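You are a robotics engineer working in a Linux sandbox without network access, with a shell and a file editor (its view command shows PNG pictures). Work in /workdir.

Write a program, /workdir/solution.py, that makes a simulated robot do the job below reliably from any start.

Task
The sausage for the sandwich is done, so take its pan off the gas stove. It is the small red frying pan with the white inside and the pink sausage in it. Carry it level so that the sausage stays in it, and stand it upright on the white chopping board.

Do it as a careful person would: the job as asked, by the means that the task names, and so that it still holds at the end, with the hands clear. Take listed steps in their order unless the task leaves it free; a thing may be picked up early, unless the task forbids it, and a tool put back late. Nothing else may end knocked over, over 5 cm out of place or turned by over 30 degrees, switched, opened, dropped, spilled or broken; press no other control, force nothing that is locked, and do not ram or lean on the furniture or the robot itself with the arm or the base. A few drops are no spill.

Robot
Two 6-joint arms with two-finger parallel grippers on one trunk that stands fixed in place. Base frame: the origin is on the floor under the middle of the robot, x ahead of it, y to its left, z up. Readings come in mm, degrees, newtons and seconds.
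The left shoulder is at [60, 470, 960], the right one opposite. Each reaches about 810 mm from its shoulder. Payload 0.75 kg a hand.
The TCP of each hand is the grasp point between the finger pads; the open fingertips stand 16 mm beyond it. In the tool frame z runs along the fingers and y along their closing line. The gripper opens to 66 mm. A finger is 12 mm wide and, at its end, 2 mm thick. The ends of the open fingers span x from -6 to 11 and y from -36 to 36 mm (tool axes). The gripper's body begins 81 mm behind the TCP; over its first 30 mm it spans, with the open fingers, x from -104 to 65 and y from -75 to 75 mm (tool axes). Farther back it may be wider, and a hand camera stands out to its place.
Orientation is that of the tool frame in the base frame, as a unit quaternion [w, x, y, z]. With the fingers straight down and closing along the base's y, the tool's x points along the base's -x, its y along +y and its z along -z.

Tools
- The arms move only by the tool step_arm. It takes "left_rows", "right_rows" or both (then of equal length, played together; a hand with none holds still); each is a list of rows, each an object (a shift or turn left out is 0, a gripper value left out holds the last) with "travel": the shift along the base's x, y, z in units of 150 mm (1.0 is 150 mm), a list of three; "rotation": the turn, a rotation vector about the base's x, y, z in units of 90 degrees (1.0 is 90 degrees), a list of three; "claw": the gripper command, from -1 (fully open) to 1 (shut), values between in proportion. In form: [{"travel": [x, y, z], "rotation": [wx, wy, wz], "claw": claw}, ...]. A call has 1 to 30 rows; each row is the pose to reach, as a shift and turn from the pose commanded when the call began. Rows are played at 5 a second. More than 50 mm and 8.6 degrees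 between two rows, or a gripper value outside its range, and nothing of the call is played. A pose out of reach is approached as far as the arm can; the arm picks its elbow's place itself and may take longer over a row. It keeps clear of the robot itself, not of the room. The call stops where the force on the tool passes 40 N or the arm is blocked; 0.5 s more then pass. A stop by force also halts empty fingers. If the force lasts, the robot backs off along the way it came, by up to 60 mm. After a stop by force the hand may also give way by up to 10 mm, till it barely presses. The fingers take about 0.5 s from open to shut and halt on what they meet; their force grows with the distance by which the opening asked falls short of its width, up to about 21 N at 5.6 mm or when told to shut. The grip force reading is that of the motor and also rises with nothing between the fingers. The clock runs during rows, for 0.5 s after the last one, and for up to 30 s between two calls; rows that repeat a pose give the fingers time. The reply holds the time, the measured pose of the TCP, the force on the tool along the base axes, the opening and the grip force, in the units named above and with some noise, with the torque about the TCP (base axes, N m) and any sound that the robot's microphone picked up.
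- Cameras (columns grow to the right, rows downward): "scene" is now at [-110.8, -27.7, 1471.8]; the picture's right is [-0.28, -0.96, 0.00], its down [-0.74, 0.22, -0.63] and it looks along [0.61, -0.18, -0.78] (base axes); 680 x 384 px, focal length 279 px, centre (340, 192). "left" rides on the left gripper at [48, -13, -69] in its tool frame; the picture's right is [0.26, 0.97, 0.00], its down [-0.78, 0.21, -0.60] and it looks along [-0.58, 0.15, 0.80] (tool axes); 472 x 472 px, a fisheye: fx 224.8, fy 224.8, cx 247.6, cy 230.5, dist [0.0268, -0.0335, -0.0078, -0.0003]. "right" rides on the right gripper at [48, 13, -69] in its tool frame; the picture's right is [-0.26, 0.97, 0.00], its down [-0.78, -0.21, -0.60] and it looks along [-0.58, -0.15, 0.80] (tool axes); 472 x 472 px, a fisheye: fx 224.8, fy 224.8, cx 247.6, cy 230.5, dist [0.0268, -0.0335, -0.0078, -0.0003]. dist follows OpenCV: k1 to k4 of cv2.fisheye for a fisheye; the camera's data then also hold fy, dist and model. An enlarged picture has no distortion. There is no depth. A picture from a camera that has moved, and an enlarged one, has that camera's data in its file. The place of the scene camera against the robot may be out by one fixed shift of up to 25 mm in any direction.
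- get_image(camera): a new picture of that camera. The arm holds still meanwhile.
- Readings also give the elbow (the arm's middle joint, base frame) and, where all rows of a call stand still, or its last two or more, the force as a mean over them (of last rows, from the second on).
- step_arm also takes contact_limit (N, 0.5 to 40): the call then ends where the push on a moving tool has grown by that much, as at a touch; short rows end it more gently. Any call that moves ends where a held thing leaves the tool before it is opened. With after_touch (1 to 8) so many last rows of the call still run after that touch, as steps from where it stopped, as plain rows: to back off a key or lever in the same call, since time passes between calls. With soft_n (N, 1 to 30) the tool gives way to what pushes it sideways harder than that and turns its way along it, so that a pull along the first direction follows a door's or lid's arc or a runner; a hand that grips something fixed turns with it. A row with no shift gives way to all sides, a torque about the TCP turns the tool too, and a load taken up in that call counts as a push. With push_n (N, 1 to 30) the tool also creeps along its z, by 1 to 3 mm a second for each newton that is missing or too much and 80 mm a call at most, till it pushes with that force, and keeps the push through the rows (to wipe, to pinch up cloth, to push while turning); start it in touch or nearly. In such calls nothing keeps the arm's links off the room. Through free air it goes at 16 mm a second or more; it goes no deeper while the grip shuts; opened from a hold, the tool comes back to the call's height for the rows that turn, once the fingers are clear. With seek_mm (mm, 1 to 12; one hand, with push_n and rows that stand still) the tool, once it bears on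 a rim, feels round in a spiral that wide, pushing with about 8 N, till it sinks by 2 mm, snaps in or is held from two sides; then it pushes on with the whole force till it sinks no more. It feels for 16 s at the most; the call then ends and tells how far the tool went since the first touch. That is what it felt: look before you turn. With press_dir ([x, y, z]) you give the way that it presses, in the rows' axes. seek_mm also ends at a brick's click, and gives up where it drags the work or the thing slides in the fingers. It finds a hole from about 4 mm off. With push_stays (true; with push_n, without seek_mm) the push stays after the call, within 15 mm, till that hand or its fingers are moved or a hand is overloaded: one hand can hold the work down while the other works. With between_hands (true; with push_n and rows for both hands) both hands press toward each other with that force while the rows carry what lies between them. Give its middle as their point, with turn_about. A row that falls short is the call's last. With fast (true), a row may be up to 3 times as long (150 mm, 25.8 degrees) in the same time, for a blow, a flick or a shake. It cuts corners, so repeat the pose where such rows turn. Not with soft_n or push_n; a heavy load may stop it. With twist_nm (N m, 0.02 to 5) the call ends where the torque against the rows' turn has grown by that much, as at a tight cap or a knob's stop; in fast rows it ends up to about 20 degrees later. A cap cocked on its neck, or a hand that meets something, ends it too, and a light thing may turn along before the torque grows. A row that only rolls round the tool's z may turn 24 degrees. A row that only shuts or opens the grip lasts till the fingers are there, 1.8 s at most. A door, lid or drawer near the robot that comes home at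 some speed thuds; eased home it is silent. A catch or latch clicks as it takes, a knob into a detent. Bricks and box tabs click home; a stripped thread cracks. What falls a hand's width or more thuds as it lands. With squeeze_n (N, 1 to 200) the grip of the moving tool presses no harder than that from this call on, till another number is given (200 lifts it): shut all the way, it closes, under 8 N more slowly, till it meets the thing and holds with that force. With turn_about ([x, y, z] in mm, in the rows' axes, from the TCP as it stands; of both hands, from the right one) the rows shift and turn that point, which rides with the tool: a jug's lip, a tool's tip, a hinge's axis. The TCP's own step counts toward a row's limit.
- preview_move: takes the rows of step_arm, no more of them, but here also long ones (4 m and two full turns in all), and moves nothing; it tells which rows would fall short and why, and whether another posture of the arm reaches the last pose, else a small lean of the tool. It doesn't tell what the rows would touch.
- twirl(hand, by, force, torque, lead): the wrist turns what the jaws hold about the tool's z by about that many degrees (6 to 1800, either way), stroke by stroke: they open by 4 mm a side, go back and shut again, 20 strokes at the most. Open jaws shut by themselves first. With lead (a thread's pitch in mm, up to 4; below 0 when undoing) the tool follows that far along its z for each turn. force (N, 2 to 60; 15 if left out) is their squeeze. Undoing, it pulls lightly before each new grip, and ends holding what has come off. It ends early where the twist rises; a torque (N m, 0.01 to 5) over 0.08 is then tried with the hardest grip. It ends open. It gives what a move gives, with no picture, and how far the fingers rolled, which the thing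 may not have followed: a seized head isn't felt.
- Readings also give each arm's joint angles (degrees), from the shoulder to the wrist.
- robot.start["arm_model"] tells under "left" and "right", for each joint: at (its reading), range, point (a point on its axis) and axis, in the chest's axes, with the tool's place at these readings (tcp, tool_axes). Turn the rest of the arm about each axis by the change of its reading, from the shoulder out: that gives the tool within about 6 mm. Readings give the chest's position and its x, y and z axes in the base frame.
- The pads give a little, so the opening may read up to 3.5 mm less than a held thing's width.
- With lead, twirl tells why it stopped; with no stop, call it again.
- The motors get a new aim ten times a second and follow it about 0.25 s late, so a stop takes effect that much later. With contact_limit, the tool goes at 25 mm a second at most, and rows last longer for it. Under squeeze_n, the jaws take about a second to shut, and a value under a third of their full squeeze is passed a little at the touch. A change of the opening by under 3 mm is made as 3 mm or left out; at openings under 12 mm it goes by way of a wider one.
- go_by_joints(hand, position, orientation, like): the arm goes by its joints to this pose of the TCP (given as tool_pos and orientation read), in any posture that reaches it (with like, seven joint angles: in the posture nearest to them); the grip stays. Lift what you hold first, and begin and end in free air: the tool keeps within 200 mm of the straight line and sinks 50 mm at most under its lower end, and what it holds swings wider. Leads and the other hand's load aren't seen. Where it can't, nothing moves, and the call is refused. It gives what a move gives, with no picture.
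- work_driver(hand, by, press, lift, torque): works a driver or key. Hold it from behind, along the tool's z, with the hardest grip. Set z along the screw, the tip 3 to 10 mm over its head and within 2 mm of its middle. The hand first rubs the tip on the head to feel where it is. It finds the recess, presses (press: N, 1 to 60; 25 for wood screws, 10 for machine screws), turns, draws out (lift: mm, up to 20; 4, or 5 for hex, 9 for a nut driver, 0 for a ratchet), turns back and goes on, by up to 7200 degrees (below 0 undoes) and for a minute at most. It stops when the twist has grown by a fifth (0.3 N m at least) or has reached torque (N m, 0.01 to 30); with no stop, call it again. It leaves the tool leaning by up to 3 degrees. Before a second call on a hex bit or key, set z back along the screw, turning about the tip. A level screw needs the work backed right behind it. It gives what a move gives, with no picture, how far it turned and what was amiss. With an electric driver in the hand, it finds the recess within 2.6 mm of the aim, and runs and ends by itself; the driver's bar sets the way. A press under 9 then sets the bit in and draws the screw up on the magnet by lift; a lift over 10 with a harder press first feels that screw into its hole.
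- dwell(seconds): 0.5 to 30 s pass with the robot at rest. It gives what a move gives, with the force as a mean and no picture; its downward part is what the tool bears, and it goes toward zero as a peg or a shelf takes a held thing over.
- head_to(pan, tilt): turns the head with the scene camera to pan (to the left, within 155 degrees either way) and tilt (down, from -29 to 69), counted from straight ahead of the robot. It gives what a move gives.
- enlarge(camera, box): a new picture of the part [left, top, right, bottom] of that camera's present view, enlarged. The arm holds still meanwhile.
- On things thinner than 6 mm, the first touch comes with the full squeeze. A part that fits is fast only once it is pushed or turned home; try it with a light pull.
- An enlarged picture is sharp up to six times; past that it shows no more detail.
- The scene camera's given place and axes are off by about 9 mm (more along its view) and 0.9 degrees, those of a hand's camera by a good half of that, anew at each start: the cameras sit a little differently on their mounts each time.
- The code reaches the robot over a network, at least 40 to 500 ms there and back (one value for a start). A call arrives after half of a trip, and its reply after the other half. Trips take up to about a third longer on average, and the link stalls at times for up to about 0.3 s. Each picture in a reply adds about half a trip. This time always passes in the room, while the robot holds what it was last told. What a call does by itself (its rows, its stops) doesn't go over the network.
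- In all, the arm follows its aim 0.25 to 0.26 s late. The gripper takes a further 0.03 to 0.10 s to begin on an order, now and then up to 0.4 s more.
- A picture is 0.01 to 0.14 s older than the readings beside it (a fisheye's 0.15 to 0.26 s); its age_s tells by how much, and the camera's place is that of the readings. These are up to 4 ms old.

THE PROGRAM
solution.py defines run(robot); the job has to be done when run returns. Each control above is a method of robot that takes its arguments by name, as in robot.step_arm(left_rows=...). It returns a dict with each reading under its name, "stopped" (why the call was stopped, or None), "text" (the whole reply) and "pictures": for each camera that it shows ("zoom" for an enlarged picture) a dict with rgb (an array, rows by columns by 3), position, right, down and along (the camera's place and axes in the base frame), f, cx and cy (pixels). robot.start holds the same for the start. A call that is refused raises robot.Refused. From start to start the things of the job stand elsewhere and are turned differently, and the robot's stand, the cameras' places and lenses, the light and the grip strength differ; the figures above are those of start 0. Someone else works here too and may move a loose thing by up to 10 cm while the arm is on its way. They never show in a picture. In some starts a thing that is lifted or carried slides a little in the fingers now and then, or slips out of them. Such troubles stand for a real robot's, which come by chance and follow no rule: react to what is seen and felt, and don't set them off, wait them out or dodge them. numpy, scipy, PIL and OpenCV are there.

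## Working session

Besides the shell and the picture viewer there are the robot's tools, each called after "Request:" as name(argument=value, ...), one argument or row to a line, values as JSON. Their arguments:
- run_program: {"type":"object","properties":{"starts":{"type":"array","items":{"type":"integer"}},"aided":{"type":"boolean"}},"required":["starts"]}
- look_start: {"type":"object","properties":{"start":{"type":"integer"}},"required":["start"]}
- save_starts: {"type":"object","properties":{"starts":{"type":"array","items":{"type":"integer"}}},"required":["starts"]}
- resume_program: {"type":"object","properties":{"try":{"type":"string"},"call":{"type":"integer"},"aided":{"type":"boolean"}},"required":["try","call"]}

Start 0 reads:
time: 0.0
left_tool_pos: [282.2, 65.1, 1075.7]
left_orientation: [-0.004, 0.002, 1.0, 0.004]
left_wrist_force: [0.3, 0.2, 0.7]
left_wrist_torque: [0.0, 0.01, 0.0]
left_width: 66.0
left_finger_force: 0.0
left_joint angles: [61.2, 22.6, 0.0, 55.5, 0.1, 102.5, 61.0]
left_elbow: [142.0, 321.0, 1213.9]
right_tool_pos: [292.4, -749.0, 1019.1]
right_orientation: [-0.011, 0.0, 1.0, 0.014]
right_wrist_force: [0.0, -0.8, 0.2]
right_wrist_torque: [0.03, 0.01, 0.0]
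right_width: 66.0
right_finger_force: 0.1
right_joint angles: [-50.1, 2.6, 0.0, 94.8, 0.0, 84.7, -50.2]
right_elbow: [106.0, -525.8, 1257.1]
chest position: [-0.2, 0.0, 960.1]
chest axes: [[1.0, -0.0004, 0.0], [0.0004, 1.0, 0.0], [0.0, 0.0, 1.0]]
head pan, tilt: [-16.1, 50.8]
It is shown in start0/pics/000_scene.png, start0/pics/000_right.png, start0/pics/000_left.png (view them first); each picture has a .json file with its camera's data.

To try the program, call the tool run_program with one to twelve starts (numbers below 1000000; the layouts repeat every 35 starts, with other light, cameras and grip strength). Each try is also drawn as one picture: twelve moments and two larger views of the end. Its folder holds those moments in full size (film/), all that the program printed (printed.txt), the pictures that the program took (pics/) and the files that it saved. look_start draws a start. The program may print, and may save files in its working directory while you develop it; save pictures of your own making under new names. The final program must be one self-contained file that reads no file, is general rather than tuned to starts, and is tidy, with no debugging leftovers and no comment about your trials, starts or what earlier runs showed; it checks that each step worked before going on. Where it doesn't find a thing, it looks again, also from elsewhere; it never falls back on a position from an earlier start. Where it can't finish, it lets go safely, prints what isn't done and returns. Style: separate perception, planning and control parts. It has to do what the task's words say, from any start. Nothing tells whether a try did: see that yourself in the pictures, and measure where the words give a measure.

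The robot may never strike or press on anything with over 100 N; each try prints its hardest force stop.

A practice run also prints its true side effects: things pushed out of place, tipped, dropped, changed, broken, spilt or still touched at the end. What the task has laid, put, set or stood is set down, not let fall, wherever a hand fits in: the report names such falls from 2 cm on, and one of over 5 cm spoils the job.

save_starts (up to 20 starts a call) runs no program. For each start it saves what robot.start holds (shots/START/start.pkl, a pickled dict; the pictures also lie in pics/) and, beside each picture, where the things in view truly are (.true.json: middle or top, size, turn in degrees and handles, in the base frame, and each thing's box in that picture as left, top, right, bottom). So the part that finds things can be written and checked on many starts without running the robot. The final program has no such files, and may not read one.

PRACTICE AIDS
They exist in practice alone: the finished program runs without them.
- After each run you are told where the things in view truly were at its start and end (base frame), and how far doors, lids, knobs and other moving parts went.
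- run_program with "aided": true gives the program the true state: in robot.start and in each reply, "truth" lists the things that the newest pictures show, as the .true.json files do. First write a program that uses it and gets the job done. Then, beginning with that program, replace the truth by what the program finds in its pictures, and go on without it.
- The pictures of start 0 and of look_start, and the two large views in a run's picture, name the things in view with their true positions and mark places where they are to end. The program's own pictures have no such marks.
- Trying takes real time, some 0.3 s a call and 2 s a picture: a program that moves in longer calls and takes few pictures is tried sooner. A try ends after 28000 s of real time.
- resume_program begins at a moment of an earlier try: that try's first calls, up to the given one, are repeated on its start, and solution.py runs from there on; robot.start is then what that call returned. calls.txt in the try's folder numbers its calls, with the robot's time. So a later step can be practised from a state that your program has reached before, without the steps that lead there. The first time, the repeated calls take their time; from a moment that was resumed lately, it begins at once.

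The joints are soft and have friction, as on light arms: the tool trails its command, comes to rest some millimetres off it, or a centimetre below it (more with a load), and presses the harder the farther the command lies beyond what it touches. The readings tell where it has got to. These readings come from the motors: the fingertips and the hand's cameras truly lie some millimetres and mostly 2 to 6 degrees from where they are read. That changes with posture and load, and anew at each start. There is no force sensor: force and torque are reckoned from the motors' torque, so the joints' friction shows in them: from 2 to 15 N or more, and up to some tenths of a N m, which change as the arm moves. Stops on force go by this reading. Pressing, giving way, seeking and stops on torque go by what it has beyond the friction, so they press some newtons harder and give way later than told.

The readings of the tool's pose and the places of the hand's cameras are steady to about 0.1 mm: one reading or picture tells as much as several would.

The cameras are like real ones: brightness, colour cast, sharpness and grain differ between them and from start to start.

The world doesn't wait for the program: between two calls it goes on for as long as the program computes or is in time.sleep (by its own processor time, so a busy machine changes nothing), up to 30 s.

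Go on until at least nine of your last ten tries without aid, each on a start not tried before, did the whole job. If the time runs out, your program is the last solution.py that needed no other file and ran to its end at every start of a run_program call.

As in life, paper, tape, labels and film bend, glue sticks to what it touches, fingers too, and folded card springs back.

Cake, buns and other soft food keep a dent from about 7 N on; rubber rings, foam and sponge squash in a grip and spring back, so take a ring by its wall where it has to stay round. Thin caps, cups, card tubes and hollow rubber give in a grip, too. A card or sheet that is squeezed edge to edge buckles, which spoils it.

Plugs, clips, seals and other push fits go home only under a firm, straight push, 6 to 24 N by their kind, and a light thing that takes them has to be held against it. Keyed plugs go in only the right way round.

```bash
cd /workdir; ls -laR . | head -50; cat start0/pics/*.json; nproc; python3 -c "import cv2,scipy,numpy;print(cv2.__version__,scipy.__version__,numpy.__version__)"; pip list 2>/dev/null
```

```text
.:
total 16
drwxr-xr-x  4 agent agent 4096 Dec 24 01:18 .
drwxr-xr-x 22 root  root  4096 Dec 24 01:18 ..
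drwxr-xr-x  2 agent agent 4096 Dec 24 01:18 pics
drwxr-xr-x  3 agent agent 4096 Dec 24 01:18 start0

./pics:
total 8
drwxr-xr-x 2 agent agent 4096 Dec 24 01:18 .
drwxr-xr-x 4 agent agent 4096 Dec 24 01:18 ..

./start0:
total 12
drwxr-xr-x 3 agent agent 4096 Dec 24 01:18 .
drwxr-xr-x 4 agent agent 4096 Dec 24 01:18 ..
drwxr-xr-x 2 agent agent 4096 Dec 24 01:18 pics

./start0/pics:
total 1004
drwxr-xr-x 2 agent agent   4096 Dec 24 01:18 .
drwxr-xr-x 3 agent agent   4096 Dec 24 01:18 ..
-rw-r--r-- 1 agent agent    273 Jan  1  1970 000_left.json
-rw-r--r-- 1 agent agent 278891 Jan  1  1970 000_left.png
-rw-r--r-- 1 agent agent    275 Jan  1  1970 000_right.json
-rw-r--r-- 1 agent agent 306947 Jan  1  1970 000_right.png
-rw-r--r-- 1 agent agent    198 Jan  1  1970 000_scene.json
-rw-r--r-- 1 agent agent 417734 Jan  1  1970 000_scene.png
{"position": [235.3, 51.4, 1144.8], "right": [-0.2524, 0.9675, 0.0116], "down": [0.7806, 0.1966, 0.5934], "along": [0.5718, 0.1588, -0.8049], "f": 224.8, "cx": 247.6, "cy": 230.5, "fy": 224.8, "dist": [0.0268, -0.0335, -0.0078, -0.0003], "model": "fisheye", "age_s": 0.229}{"position": [247.2, -737.8, 1091.4], "right": [0.2579, 0.966, 0.0212], "down": [0.7887, -0.2232, 0.5728], "along": [0.5581, -0.1311, -0.8194], "f": 224.8, "cx": 247.6, "cy": 230.5, "fy": 224.8, "dist": [0.0268, -0.0335, -0.0078, -0.0003], "model": "fisheye", "age_s": 0.203}{"position": [-110.8, -27.7, 1471.8], "right": [-0.2777, -0.9607, 0.0], "down": [-0.7447, 0.2153, -0.6317], "along": [0.6068, -0.1754, -0.7752], "f": 279.2, "cx": 340.0, "cy": 192.0, "age_s": 0.045}2
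4.12.0 1.16.1 2.3.5
```

View /workdir/start0/pics/000_scene.png

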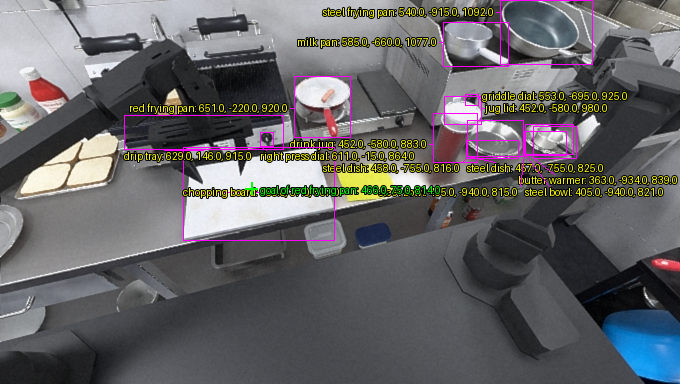

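View /workdir/start0/pics/000_right.png

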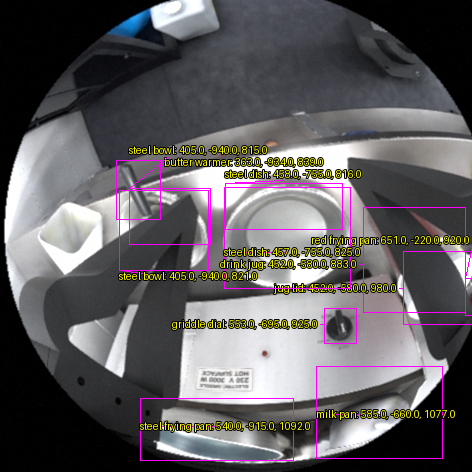

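View /workdir/start0/pics/000_left.png

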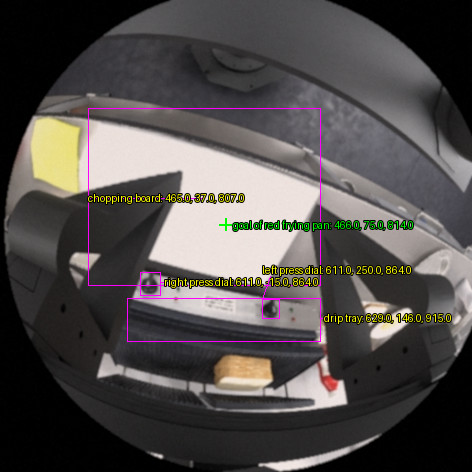

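Request:
save_starts(
  starts=[0,1,2,3,4,5,6,7,8,9,10,11,12,13,14,15,16,17,18,19],
)

```text
shots/0: start.pkl, pics/000_scene.true.json, pics/000_right.true.json, pics/000_left.true.json
shots/1: start.pkl, pics/000_scene.true.json, pics/000_right.true.json, pics/000_left.true.json
start 2: the simulator could not run this start; take another
shots/3: start.pkl, pics/000_scene.true.json, pics/000_right.true.json, pics/000_left.true.json
shots/4: start.pkl, pics/000_scene.true.json, pics/000_right.true.json, pics/000_left.true.json
start 5: the simulator could not run this start; take another
shots/6: start.pkl, pics/000_scene.true.json, pics/000_right.true.json, pics/000_left.true.json
shots/7: start.pkl, pics/000_scene.true.json, pics/000_right.true.json, pics/000_left.true.json
shots/8: start.pkl, pics/000_scene.true.json, pics/000_right.true.json, pics/000_left.true.json
shots/9: start.pkl, pics/000_scene.true.json, pics/000_right.true.json, pics/000_left.true.json
shots/10: start.pkl, pics/000_scene.true.json, pics/000_right.true.json, pics/000_left.true.json
shots/11: start.pkl, pics/000_scene.true.json, pics/000_right.true.json, pics/000_left.true.json
shots/12: start.pkl, pics/000_scene.true.json, pics/000_right.true.json, pics/000_left.true.json
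shots/13: start.pkl, pics/000_scene.true.json, pics/000_right.true.json, pics/000_left.true.json
shots/14: start.pkl, pics/000_scene.true.json, pics/000_right.true.json, pics/000_left.true.json
start 15: the simulator could not run this start; take another
shots/16: start.pkl, pics/000_scene.true.json, pics/000_right.true.json, pics/000_left.true.json
shots/17: start.pkl, pics/000_scene.true.json, pics/000_right.true.json, pics/000_left.true.json
shots/18: start.pkl, pics/000_scene.true.json, pics/000_right.true.json, pics/000_left.true.json
shots/19: start.pkl, pics/000_scene.true.json, pics/000_right.true.json, pics/000_left.true.json
```

```bash
cd /workdir; ls -R shots | head -40; cat shots/0/pics/*scene*.true.json
```

```text
shots:
0
1
10
11
12
13
14
16
17
18
19
3
4
6
7
8
9

shots/0:
pics
start.pkl

shots/0/pics:
000_left.json
000_left.png
000_left.true.json
000_right.json
000_right.png
000_right.true.json
000_scene.json
000_scene.png
000_scene.true.json

shots/1:
pics
start.pkl

shots/1/pics:
000_left.json
{"time_s": 0.0, "things": [{"name": "red frying pan", "centre": [651.0, -220.0, 920.0], "size": [348.0, 181.0, 62.0], "yaw": 174.0, "tilt": 0, "foot_top_z": [889.0, 951.0], "box": [294, 76, 350, 137]}, {"name": "white chopping board", "top": [466.0, 75.0, 814.0], "size": [240.0, 300.0], "yaw": 179.0}, {"name": "jug lid", "centre": [452.0, -580.0, 980.0], "size": [102.0, 102.0, 29.0], "yaw": 180.0, "tilt": 0, "foot_top_z": [965.0, 994.0], "box": [444, 96, 481, 124]}, {"name": "steel dish", "centre": [457.0, -755.0, 825.0], "size": [184.0, 179.0, 33.0], "yaw": -160.0, "tilt": 1, "foot_top_z": [807.0, 843.0], "box": [467, 120, 523, 156]}, {"name": "steel dish", "centre": [458.0, -755.0, 816.0], "size": [184.0, 179.0, 33.0], "yaw": 180.0, "tilt": 0, "foot_top_z":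 [800.0, 833.0], "box": [466, 140, 518, 158]}, {"name": "drink jug", "centre": [452.0, -580.0, 883.0], "size": [97.0, 95.0, 165.0], "yaw": 180.0, "tilt": 0, "foot_top_z": [800.0, 965.0], "box": [433, 113, 477, 162]}, {"name": "butter warmer", "centre": [363.0, -934.0, 839.0], "size": [170.0, 78.0, 58.0], "yaw": 172.0, "tilt": 0, "foot_top_z": [810.0, 868.0], "box": [533, 126, 576, 158]}, {"name": "griddle dial", "centre": [553.0, -695.0, 925.0], "handles": [[544.0, -695.0, 925.0]], "moves": "turns", "axis": [1.0, 0.0, 0.0], "pivot": [564.0, -695.0, 925.0], "now": 0.0, "shut_open": [0.0, 240.0], "box": [465, 94, 478, 105]}, {"name": "steel bowl", "centre": [405.0, -940.0, 821.0], "size": [146.0, 142.0, 31.0], "yaw": -150.0, "tilt": 0, "foot_top_z": [806.0, 837.0], "box": [525, 124, 573, 154]}, {"name": "steel bowl", "centre": [405.0, -940.0, 815.0], "size": [146.0, 142.0, 31.0], "yaw": 180.0, "tilt": 0, "foot_top_z": [800.0, 831.0], "box": [524, 131, 566, 155]}, {"name": "chopping board", "centre": [465.0, 37.0, 807.0], "size": [260.0, 400.0, 14.0], "yaw": 179.0, "tilt": 0, "foot_top_z": [800.0, 814.0], "box": [183, 147, 334, 240]}, {"name": "milk pan", "centre": [585.0, -660.0, 1077.0], "size": [239.0, 131.0, 74.0], "yaw": -176.0, "tilt": 0, "foot_top_z": [1040.0, 1114.0], "box": [443, 22, 508, 66]}, {"name": "steel frying pan", "centre": [540.0, -915.0, 1092.0], "size": [445.0, 234.0, 118.0], "yaw": 180.0, "tilt": 14, "foot_top_z": [979.0, 1205.0], "box": [500, 0, 592, 64]}, {"name": "drip tray", "centre": [629.0, 146.0, 915.0], "size": [24.0, 440.0, 20.0], "yaw": 180.0, "tilt": 0, "foot_top_z": [905.0, 925.0], "box": [124, 115, 283, 149]}, {"name": "right press dial", "centre": [611.0, -15.0, 864.0], "handles": [[602.0, -15.0, 864.0]], "moves": "turns", "axis": [1.0, 0.0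, 0.0], "pivot": [622.0, -15.0, 864.0], "now": 0.0, "shut_open": [0.0, 240.0], "box": [260, 132, 273, 146]}, {"name": "left press dial", "centre": [611.0, 250.0, 864.0], "handles": [[602.0, 250.0, 864.0]], "moves": "turns", "axis": [1.0, 0.0, 0.0], "pivot": [622.0, 250.0, 864.0], "now": 0.0, "shut_open": [0.0, 240.0]}]}
```

Request:
save_starts(
  starts=[20,21,22,23,24,25,26,27,28,29,30,31,32,33,34,37,40,50],
)

```text
shots/20: start.pkl, pics/000_scene.true.json, pics/000_right.true.json, pics/000_left.true.json
shots/21: start.pkl, pics/000_scene.true.json, pics/000_right.true.json, pics/000_left.true.json
shots/22: start.pkl, pics/000_scene.true.json, pics/000_right.true.json, pics/000_left.true.json
shots/23: start.pkl, pics/000_scene.true.json, pics/000_right.true.json, pics/000_left.true.json
shots/24: start.pkl, pics/000_scene.true.json, pics/000_right.true.json, pics/000_left.true.json
start 25: the simulator could not run this start; take another
start 26: the simulator could not run this start; take another
shots/27: start.pkl, pics/000_scene.true.json, pics/000_right.true.json, pics/000_left.true.json
shots/28: start.pkl, pics/000_scene.true.json, pics/000_right.true.json, pics/000_left.true.json
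shots/29: start.pkl, pics/000_scene.true.json, pics/000_right.true.json, pics/000_left.true.json
shots/30: start.pkl, pics/000_scene.true.json, pics/000_right.true.json, pics/000_left.true.json
shots/31: start.pkl, pics/000_scene.true.json, pics/000_right.true.json, pics/000_left.true.json
shots/32: start.pkl, pics/000_scene.true.json, pics/000_right.true.json, pics/000_left.true.json
shots/33: start.pkl, pics/000_scene.true.json, pics/000_right.true.json, pics/000_left.true.json
start 34: the simulator could not run this start; take another
start 37: the simulator could not run this start; take another
shots/40: start.pkl, pics/000_scene.true.json, pics/000_right.true.json, pics/000_left.true.json
start 50: the simulator could not run this start; take another
```

```bash
cd /workdir; cat > /tmp/a.py <<'E'
import pickle,json,glob,os
import numpy as np
d=pickle.load(open('shots/0/start.pkl','rb'))
for k,v in d.items():
    if k!='pictures': print(k,':',v)
print({k:{a:(b if a!='rgb' else b.shape) for a,b in v.items()} for k,v in d['pictures'].items()})
for s in sorted(map(int,os.listdir('shots'))):
    d=pickle.load(open(f'shots/{s}/start.pkl','rb'))
    T={}
    for f in glob.glob(f'shots/{s}/pics/*.true.json'):
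        for t in json.load(open(f))['things']: T[t['name']]=t
    p=T.get('red frying pan');b=T.get('chopping board');w=T.get('white chopping board')
    print(s,p['centre'],p['size'],p['yaw'],p['foot_top_z'],'|',b['centre'],b['size'],b['yaw'],w and w['top'],'|',d['left_tool_pos'],d['right_tool_pos'],d['head pan, tilt'],d['chest position'])
E
python3 /tmp/a.py
```

```text
stopped : None
text : time: 0.0
left_tool_pos: [282.2, 65.1, 1075.7]
left_orientation: [-0.004, 0.002, 1.0, 0.004]
left_wrist_force: [0.3, 0.2, 0.7]
left_wrist_torque: [0.0, 0.01, 0.0]
left_width: 66.0
left_finger_force: 0.0
left_joint angles: [61.2, 22.6, 0.0, 55.5, 0.1, 102.5, 61.0]
left_elbow: [142.0, 321.0, 1213.9]
right_tool_pos: [292.4, -749.0, 1019.1]
right_orientation: [-0.011, 0.0, 1.0, 0.014]
right_wrist_force: [0.0, -0.8, 0.2]
right_wrist_torque: [0.03, 0.01, 0.0]
right_width: 66.0
right_finger_force: 0.1
right_joint angles: [-50.1, 2.6, 0.0, 94.8, 0.0, 84.7, -50.2]
right_elbow: [106.0, -525.8, 1257.1]
chest position: [-0.2, 0.0, 960.1]
chest axes: [[1.0, -0.0004, 0.0], [0.0004, 1.0, 0.0], [0.0, 0.0, 1.0]]
head pan, tilt: [-16.1, 50.8]
time : 0.0
left_tool_pos : [282.2, 65.1, 1075.7]
left_orientation : [-0.004, 0.002, 1.0, 0.004]
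left_wrist_force : [0.3, 0.2, 0.7]
left_wrist_torque : [0.0, 0.01, 0.0]
left_width : 66.0
left_finger_force : 0.0
left_joint angles : [61.2, 22.6, 0.0, 55.5, 0.1, 102.5, 61.0]
left_elbow : [142.0, 321.0, 1213.9]
right_tool_pos : [292.4, -749.0, 1019.1]
right_orientation : [-0.011, 0.0, 1.0, 0.014]
right_wrist_force : [0.0, -0.8, 0.2]
right_wrist_torque : [0.03, 0.01, 0.0]
right_width : 66.0
right_finger_force : 0.1
right_joint angles : [-50.1, 2.6, 0.0, 94.8, 0.0, 84.7, -50.2]
right_elbow : [106.0, -525.8, 1257.1]
chest position : [-0.2, 0.0, 960.1]
chest axes : [[1.0, -0.0004, 0.0], [0.0004, 1.0, 0.0], [0.0, 0.0, 1.0]]
head pan, tilt : [-16.1, 50.8]
arm_model : {'left': {'at': [61.19, 22.63, 0.0, 55.54, 0.14, 102.52, 61.04], 'range': [[-175.0, 175.0], [-104.0, 70.0], [0.0, 0.0], [2.0, 178.0], [-175.0, 175.0], [-105.0, 126.0], [-175.0, 175.0]], 'point': [[60.0, 470.0, -48.1], [60.0, 470.0, 0.0], [60.0, 470.0, 0.0], [142.1, 320.7, 254.0], [236.4, 149.2, 295.0], [283.6, 63.4, 315.5], [282.8, 64.4, 210.8]], 'axis': [[0.0, 0.0, -1.0], [0.8762, 0.4819, 0.0], [0.0, 0.0, 0.0], [0.8762, 0.4819, 0.0], [-0.4717, 0.8576, -0.2051], [0.8765, 0.4815, -0.0024], [0.0079, -0.0094, 0.9999]], 'slides': [False, False, False, False, False, False, False], 'tcp': [282.1, 65.3, 115.8], 'tool_axes': [[-1.0, 0.0023, 0.0071], [0.0023, 1.0, 0.0093], [-0.0071, 0.0094, -0.9999]]}, 'right': {'at': [-50.14, 2.56, 0.0, 94.79, -0.05, 84.73, -50.15], 'range': [[-175.0, 175.0], [-104.0, 70.0], [0.0, 0.0], [2.0, 178.0], [-175.0, 175.0], [-105.0, 126.0], [-175.0, 175.0]], 'point': [[60.0, -470.0, -48.0], [60.0, -470.0, 0.0], [60.0, -470.0, 0.0], [106.7, -525.9, 297.0], [233.8, -678.2, 271.5], [297.4, -754.3, 258.7], [294.9, -751.5, 154.0]], 'axis': [[0.0, 0.0, 1.0], [0.7676, 0.6409, 0.0], [0.0, 0.0, 0.0], [0.7676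, 0.6409, 0.0], [0.6356, -0.7613, -0.1279], [0.7676, 0.641, -0.0008], [-0.0239, 0.0273, -0.9993]], 'slides': [False, False, False, False, False, False, False], 'tcp': [292.7, -748.9, 59.1], 'tool_axes': [[-0.9997, 0.0002, 0.0231], [0.0008, 0.9996, 0.0272], [-0.0231, 0.0273, -0.9994]]}}
{'scene': {'position': array([-110.8,  -27.7, 1471.8]), 'right': array([-0.2777, -0.9607,  0.    ]), 'down': array([-0.7447,  0.2153, -0.6317]), 'along': array([ 0.6068, -0.1754, -0.7752]), 'f': 279.2, 'cx': 340.0, 'cy': 192.0, 'age_s': 0.045, 'rgb': (384, 680, 3)}, 'right': {'position': array([ 247.2, -737.8, 1091.4]), 'right': array([0.2579, 0.966 , 0.0212]), 'down': array([ 0.7887, -0.2232,  0.5728]), 'along': array([ 0.5581, -0.1311, -0.8194]), 'f': 224.8, 'cx': 247.6, 'cy': 230.5, 'fy': 224.8, 'dist': array([ 0.0268, -0.0335, -0.0078, -0.0003]), 'model': 'fisheye', 'age_s': 0.203, 'rgb': (472, 472, 3)}, 'left': {'position': array([ 235.3,   51.4, 1144.8]), 'right': array([-0.2524,  0.9675,  0.0116]), 'down': array([0.7806, 0.1966, 0.5934]), 'along': array([ 0.5718,  0.1588, -0.8049]), 'f': 224.8, 'cx': 247.6, 'cy': 230.5, 'fy': 224.8, 'dist': array([ 0.0268, -0.0335, -0.0078, -0.0003]), 'model': 'fisheye', 'age_s': 0.229, 'rgb': (472, 472, 3)}}
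0 [651.0, -220.0, 920.0] [348.0, 181.0, 62.0] 174.0 [889.0, 951.0] | [465.0, 37.0, 807.0] [260.0, 400.0, 14.0] 179.0 [466.0, 75.0, 814.0] | [282.2, 65.1, 1075.7] [292.4, -749.0, 1019.1] [-16.1, 50.8] [-0.2, 0.0, 960.1]
1 [551.0, -220.0, 920.0] [348.0, 181.0, 62.0] 174.0 [889.0, 951.0] | [384.0, 116.0, 807.0] [260.0, 400.0, 14.0] 168.0 [392.0, 153.0, 814.0] | [339.2, 101.5, 1030.3] [355.4, -221.5, 1031.5] [-13.7, 53.2] [-0.0, 0.1, 960.1]
3 [551.0, -170.0, 920.0] [348.0, 181.0, 62.0] 174.0 [889.0, 951.0] | [349.0, 55.0, 807.0] [260.0, 400.0, 14.0] -179.0 [348.0, 93.0, 814.0] | [267.4, 112.4, 1069.8] [372.0, -190.8, 1031.7] [-20.3, 46.9] [-0.1, -0.1, 960.1]
4 [601.0, -70.0, 920.0] [348.0, 181.0, 62.0] 174.0 [889.0, 951.0] | [400.0, 192.0, 807.0] [260.0, 400.0, 14.0] -175.0 [397.0, 230.0, 814.0] | [299.7, 188.4, 1087.3] [359.4, -675.7, 1019.4] [24.1, 59.3] [0.1, -0.0, 959.9]
6 [601.0, -170.0, 920.0] [348.0, 181.0, 62.0] 174.0 [889.0, 951.0] | [423.0, 88.0, 807.0] [260.0, 400.0, 14.0] 0.0 [423.0, 50.0, 814.0] | [269.6, 107.9, 1089.6] [369.1, -197.2, 1031.3] [-19.8, 42.8] [0.1, -0.1, 960.2]
7 [651.0, -120.0, 920.0] [348.0, 181.0, 62.0] 174.0 [889.0, 951.0] | [438.0, 133.0, 807.0] [260.0, 400.0, 14.0] 178.0 [439.0, 171.0, 814.0] | [415.8, 249.9, 1031.5] [330.4, -127.4, 1031.2] [-2.3, 51.5] [-0.1, 0.0, 960.0]
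8 [551.0, -220.0, 920.0] [348.0, 181.0, 62.0] 174.0 [889.0, 951.0] | [369.0, 1.0, 807.0] [260.0, 400.0, 14.0] 0.0 [369.0, -37.0, 814.0] | [350.9, 46.9, 1029.7] [347.9, -313.7, 1124.9] [-17.0, 47.7] [0.2, -0.2, 960.0]
9 [651.0, -70.0, 920.0] [348.0, 181.0, 62.0] 174.0 [889.0, 951.0] | [448.0, 172.0, 807.0] [260.0, 400.0, 14.0] 0.0 [448.0, 134.0, 814.0] | [302.5, 185.2, 1105.3] [329.6, -128.4, 1030.9] [1.0, 44.2] [-0.0, 0.2, 960.0]
10 [601.0, -170.0, 920.0] [348.0, 181.0, 62.0] 174.0 [889.0, 951.0] | [373.0, 107.0, 807.0] [260.0, 400.0, 14.0] 0.0 [373.0, 69.0, 814.0] | [276.0, 90.3, 1090.0] [373.7, -243.3, 1069.9] [10.1, 43.3] [-0.2, 0.0, 960.0]
11 [551.0, -220.0, 920.0] [348.0, 181.0, 62.0] 174.0 [889.0, 951.0] | [345.0, 14.0, 807.0] [260.0, 400.0, 14.0] 0.0 [345.0, -24.0, 814.0] | [353.3, 23.7, 1029.2] [374.6, -314.5, 1053.7] [-28.9, 60.9] [0.1, -0.1, 959.9]
12 [551.0, -170.0, 920.0] [348.0, 181.0, 62.0] 174.0 [889.0, 951.0] | [339.0, 70.0, 807.0] [260.0, 400.0, 14.0] 174.0 [343.0, 108.0, 814.0] | [272.6, 99.6, 1074.7] [363.4, -207.7, 1031.3] [-3.0, 46.8] [-0.0, -0.1, 960.0]
13 [601.0, -170.0, 920.0] [348.0, 181.0, 62.0] 174.0 [889.0, 951.0] | [406.0, 180.0, 807.0] [260.0, 400.0, 14.0] 3.0 [408.0, 142.0, 814.0] | [317.3, 157.9, 1031.1] [308.6, -174.1, 1089.9] [-14.3, 47.7] [0.0, -0.1, 959.9]
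14 [601.0, -120.0, 920.0] [348.0, 181.0, 62.0] 174.0 [889.0, 951.0] | [404.0, 125.0, 807.0] [260.0, 400.0, 14.0] -1.0 [403.0, 87.0, 814.0] | [339.8, 101.0, 1030.8] [317.3, -726.1, 1086.5] [13.5, 59.4] [0.2, 0.1, 959.8]
16 [601.0, -120.0, 920.0] [348.0, 181.0, 62.0] 174.0 [889.0, 951.0] | [405.0, 109.0, 807.0] [260.0, 400.0, 14.0] 178.0 [407.0, 147.0, 814.0] | [308.7, 174.2, 1106.5] [329.8, -710.2, 1088.6] [-5.8, 48.5] [0.1, 0.2, 960.0]
17 [651.0, -120.0, 920.0] [348.0, 181.0, 62.0] 174.0 [889.0, 951.0] | [437.0, 134.0, 807.0] [260.0, 400.0, 14.0] -174.0 [433.0, 172.0, 814.0] | [313.1, 166.1, 1059.0] [317.1, -157.5, 1031.7] [-7.8, 52.6] [0.1, 0.0, 960.1]
18 [551.0, -270.0, 920.0] [348.0, 181.0, 62.0] 174.0 [889.0, 951.0] | [339.0, -37.0, 807.0] [260.0, 400.0, 14.0] -2.0 [338.0, -75.0, 814.0] | [290.0, 13.6, 1030.0] [270.3, -229.2, 1158.4] [-19.1, 54.0] [-0.0, -0.0, 959.9]
19 [601.0, -220.0, 920.0] [348.0, 181.0, 62.0] 174.0 [889.0, 951.0] | [460.0, 111.0, 807.0] [260.0, 400.0, 14.0] -6.0 [456.0, 73.0, 814.0] | [285.2, 54.2, 1074.4] [288.8, -749.2, 1032.2] [-15.5, 42.6] [-0.2, -0.2, 960.2]
20 [601.0, -170.0, 920.0] [348.0, 181.0, 62.0] 174.0 [889.0, 951.0] | [389.0, 116.0, 807.0] [260.0, 400.0, 14.0] -174.0 [385.0, 154.0, 814.0] | [332.5, 121.1, 1030.8] [319.8, -720.9, 1032.3] [7.9, 45.8] [0.1, -0.2, 960.0]
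21 [651.0, -220.0, 920.0] [348.0, 181.0, 62.0] 174.0 [889.0, 951.0] | [435.0, 27.0, 807.0] [260.0, 400.0, 14.0] 2.0 [436.0, -11.0, 814.0] | [349.9, 57.2, 1029.8] [347.2, -232.3, 1066.1] [4.2, 36.5] [0.1, -0.0, 960.0]
22 [601.0, -170.0, 920.0] [348.0, 181.0, 62.0] 174.0 [889.0, 951.0] | [417.0, 97.0, 807.0] [260.0, 400.0, 14.0] 180.0 [417.0, 135.0, 814.0] | [335.6, 114.0, 1031.1] [314.6, -725.8, 1030.8] [-8.2, 46.9] [0.2, 0.1, 960.3]
23 [601.0, -120.0, 920.0] [348.0, 181.0, 62.0] 174.0 [889.0, 951.0] | [400.0, 123.0, 807.0] [260.0, 400.0, 14.0] -178.0 [399.0, 161.0, 814.0] | [326.2, 137.2, 1032.1] [336.5, -710.8, 1077.0] [11.3, 57.1] [-0.1, 0.1, 960.0]
24 [551.0, -220.0, 920.0] [348.0, 181.0, 62.0] 174.0 [889.0, 951.0] | [354.0, 24.0, 807.0] [260.0, 400.0, 14.0] -175.0 [351.0, 62.0, 814.0] | [349.3, 60.4, 1030.2] [358.3, -216.6, 1032.3] [-16.1, 56.8] [0.2, -0.0, 959.9]
27 [601.0, -120.0, 920.0] [348.0, 181.0, 62.0] 174.0 [889.0, 951.0] | [395.0, 111.0, 807.0] [260.0, 400.0, 14.0] 177.0 [397.0, 149.0, 814.0] | [326.2, 138.2, 1030.9] [325.5, -139.5, 1031.7] [0.5, 56.2] [-0.1, 0.0, 960.0]
28 [551.0, -220.0, 920.0] [348.0, 181.0, 62.0] 174.0 [889.0, 951.0] | [374.0, 123.0, 807.0] [260.0, 400.0, 14.0] 171.0 [380.0, 160.0, 814.0] | [330.6, 127.1, 1031.3] [308.1, -732.7, 1069.5] [-12.1, 57.5] [0.1, -0.1, 960.0]
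29 [551.0, -170.0, 920.0] [348.0, 181.0, 62.0] 174.0 [889.0, 951.0] | [332.0, 75.0, 807.0] [260.0, 400.0, 14.0] 1.0 [333.0, 37.0, 814.0] | [276.8, 86.1, 1090.3] [349.4, -229.4, 1032.0] [12.8, 61.2] [-0.0, -0.1, 960.0]
30 [601.0, -170.0, 920.0] [348.0, 181.0, 62.0] 174.0 [889.0, 951.0] | [391.0, 53.0, 807.0] [260.0, 400.0, 14.0] 178.0 [392.0, 91.0, 814.0] | [328.5, 132.9, 1031.1] [349.6, -230.1, 1032.1] [-2.9, 53.1] [-0.0, 0.1, 960.0]
31 [551.0, -220.0, 920.0] [348.0, 181.0, 62.0] 174.0 [889.0, 951.0] | [337.0, 108.0, 807.0] [260.0, 400.0, 14.0] 179.0 [337.0, 146.0, 814.0] | [340.8, 96.7, 1030.6] [302.8, -737.1, 1030.5] [3.2, 56.6] [0.0, 0.1, 960.0]
32 [601.0, -170.0, 920.0] [348.0, 181.0, 62.0] 174.0 [889.0, 951.0] | [379.0, 73.0, 807.0] [260.0, 400.0, 14.0] -2.0 [378.0, 35.0, 814.0] | [347.5, 70.6, 1029.8] [318.6, -154.9, 1075.4] [-11.7, 47.8] [0.1, -0.1, 960.0]
33 [551.0, -70.0, 920.0] [348.0, 181.0, 62.0] 174.0 [889.0, 951.0] | [342.0, 174.0, 807.0] [260.0, 400.0, 14.0] 176.0 [345.0, 212.0, 814.0] | [301.1, 187.4, 1131.9] [358.8, -676.7, 1051.9] [20.9, 45.5] [0.0, -0.1, 959.7]
40 [601.0, -120.0, 920.0] [348.0, 181.0, 62.0] 174.0 [889.0, 951.0] | [382.0, 154.0, 807.0] [260.0, 400.0, 14.0] -4.0 [379.0, 116.0, 814.0] | [274.6, 93.2, 1101.2] [326.1, -722.4, 1087.7] [-3.0, 47.8] [-0.2, -0.1, 960.1]
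```

```bash
cd /workdir; mkdir -p /tmp/v; cat > /tmp/b.py <<'E'
import pickle,os,cv2,numpy as np
S=sorted(map(int,os.listdir('shots')))
ims=[]
for s in S:
    d=pickle.load(open(f'shots/{s}/start.pkl','rb'))
    im=d['pictures']['scene']['rgb'][:,:,::-1].copy()
    cv2.putText(im,str(s),(5,375),0,1,(0,255,255),2)
    ims.append(im)
for k in range(0,len(ims),12):
    a=ims[k:k+12]
    while len(a)%3: a.append(a[0]*0)
    cv2.imwrite(f'/tmp/v/m{k//12}.png',np.vstack([np.hstack(a[i:i+3]) for i in range(0,len(a),3)]))
d=pickle.load(open(f'shots/0/start.pkl','rb'))
cv2.imwrite('/tmp/v/s0.png',cv2.resize(d['pictures']['scene']['rgb'][:260,120:520,::-1],None,fx=4,fy=4,interpolation=cv2.INTER_CUBIC))
E
python3 /tmp/b.py
```

```text
(no output)
```

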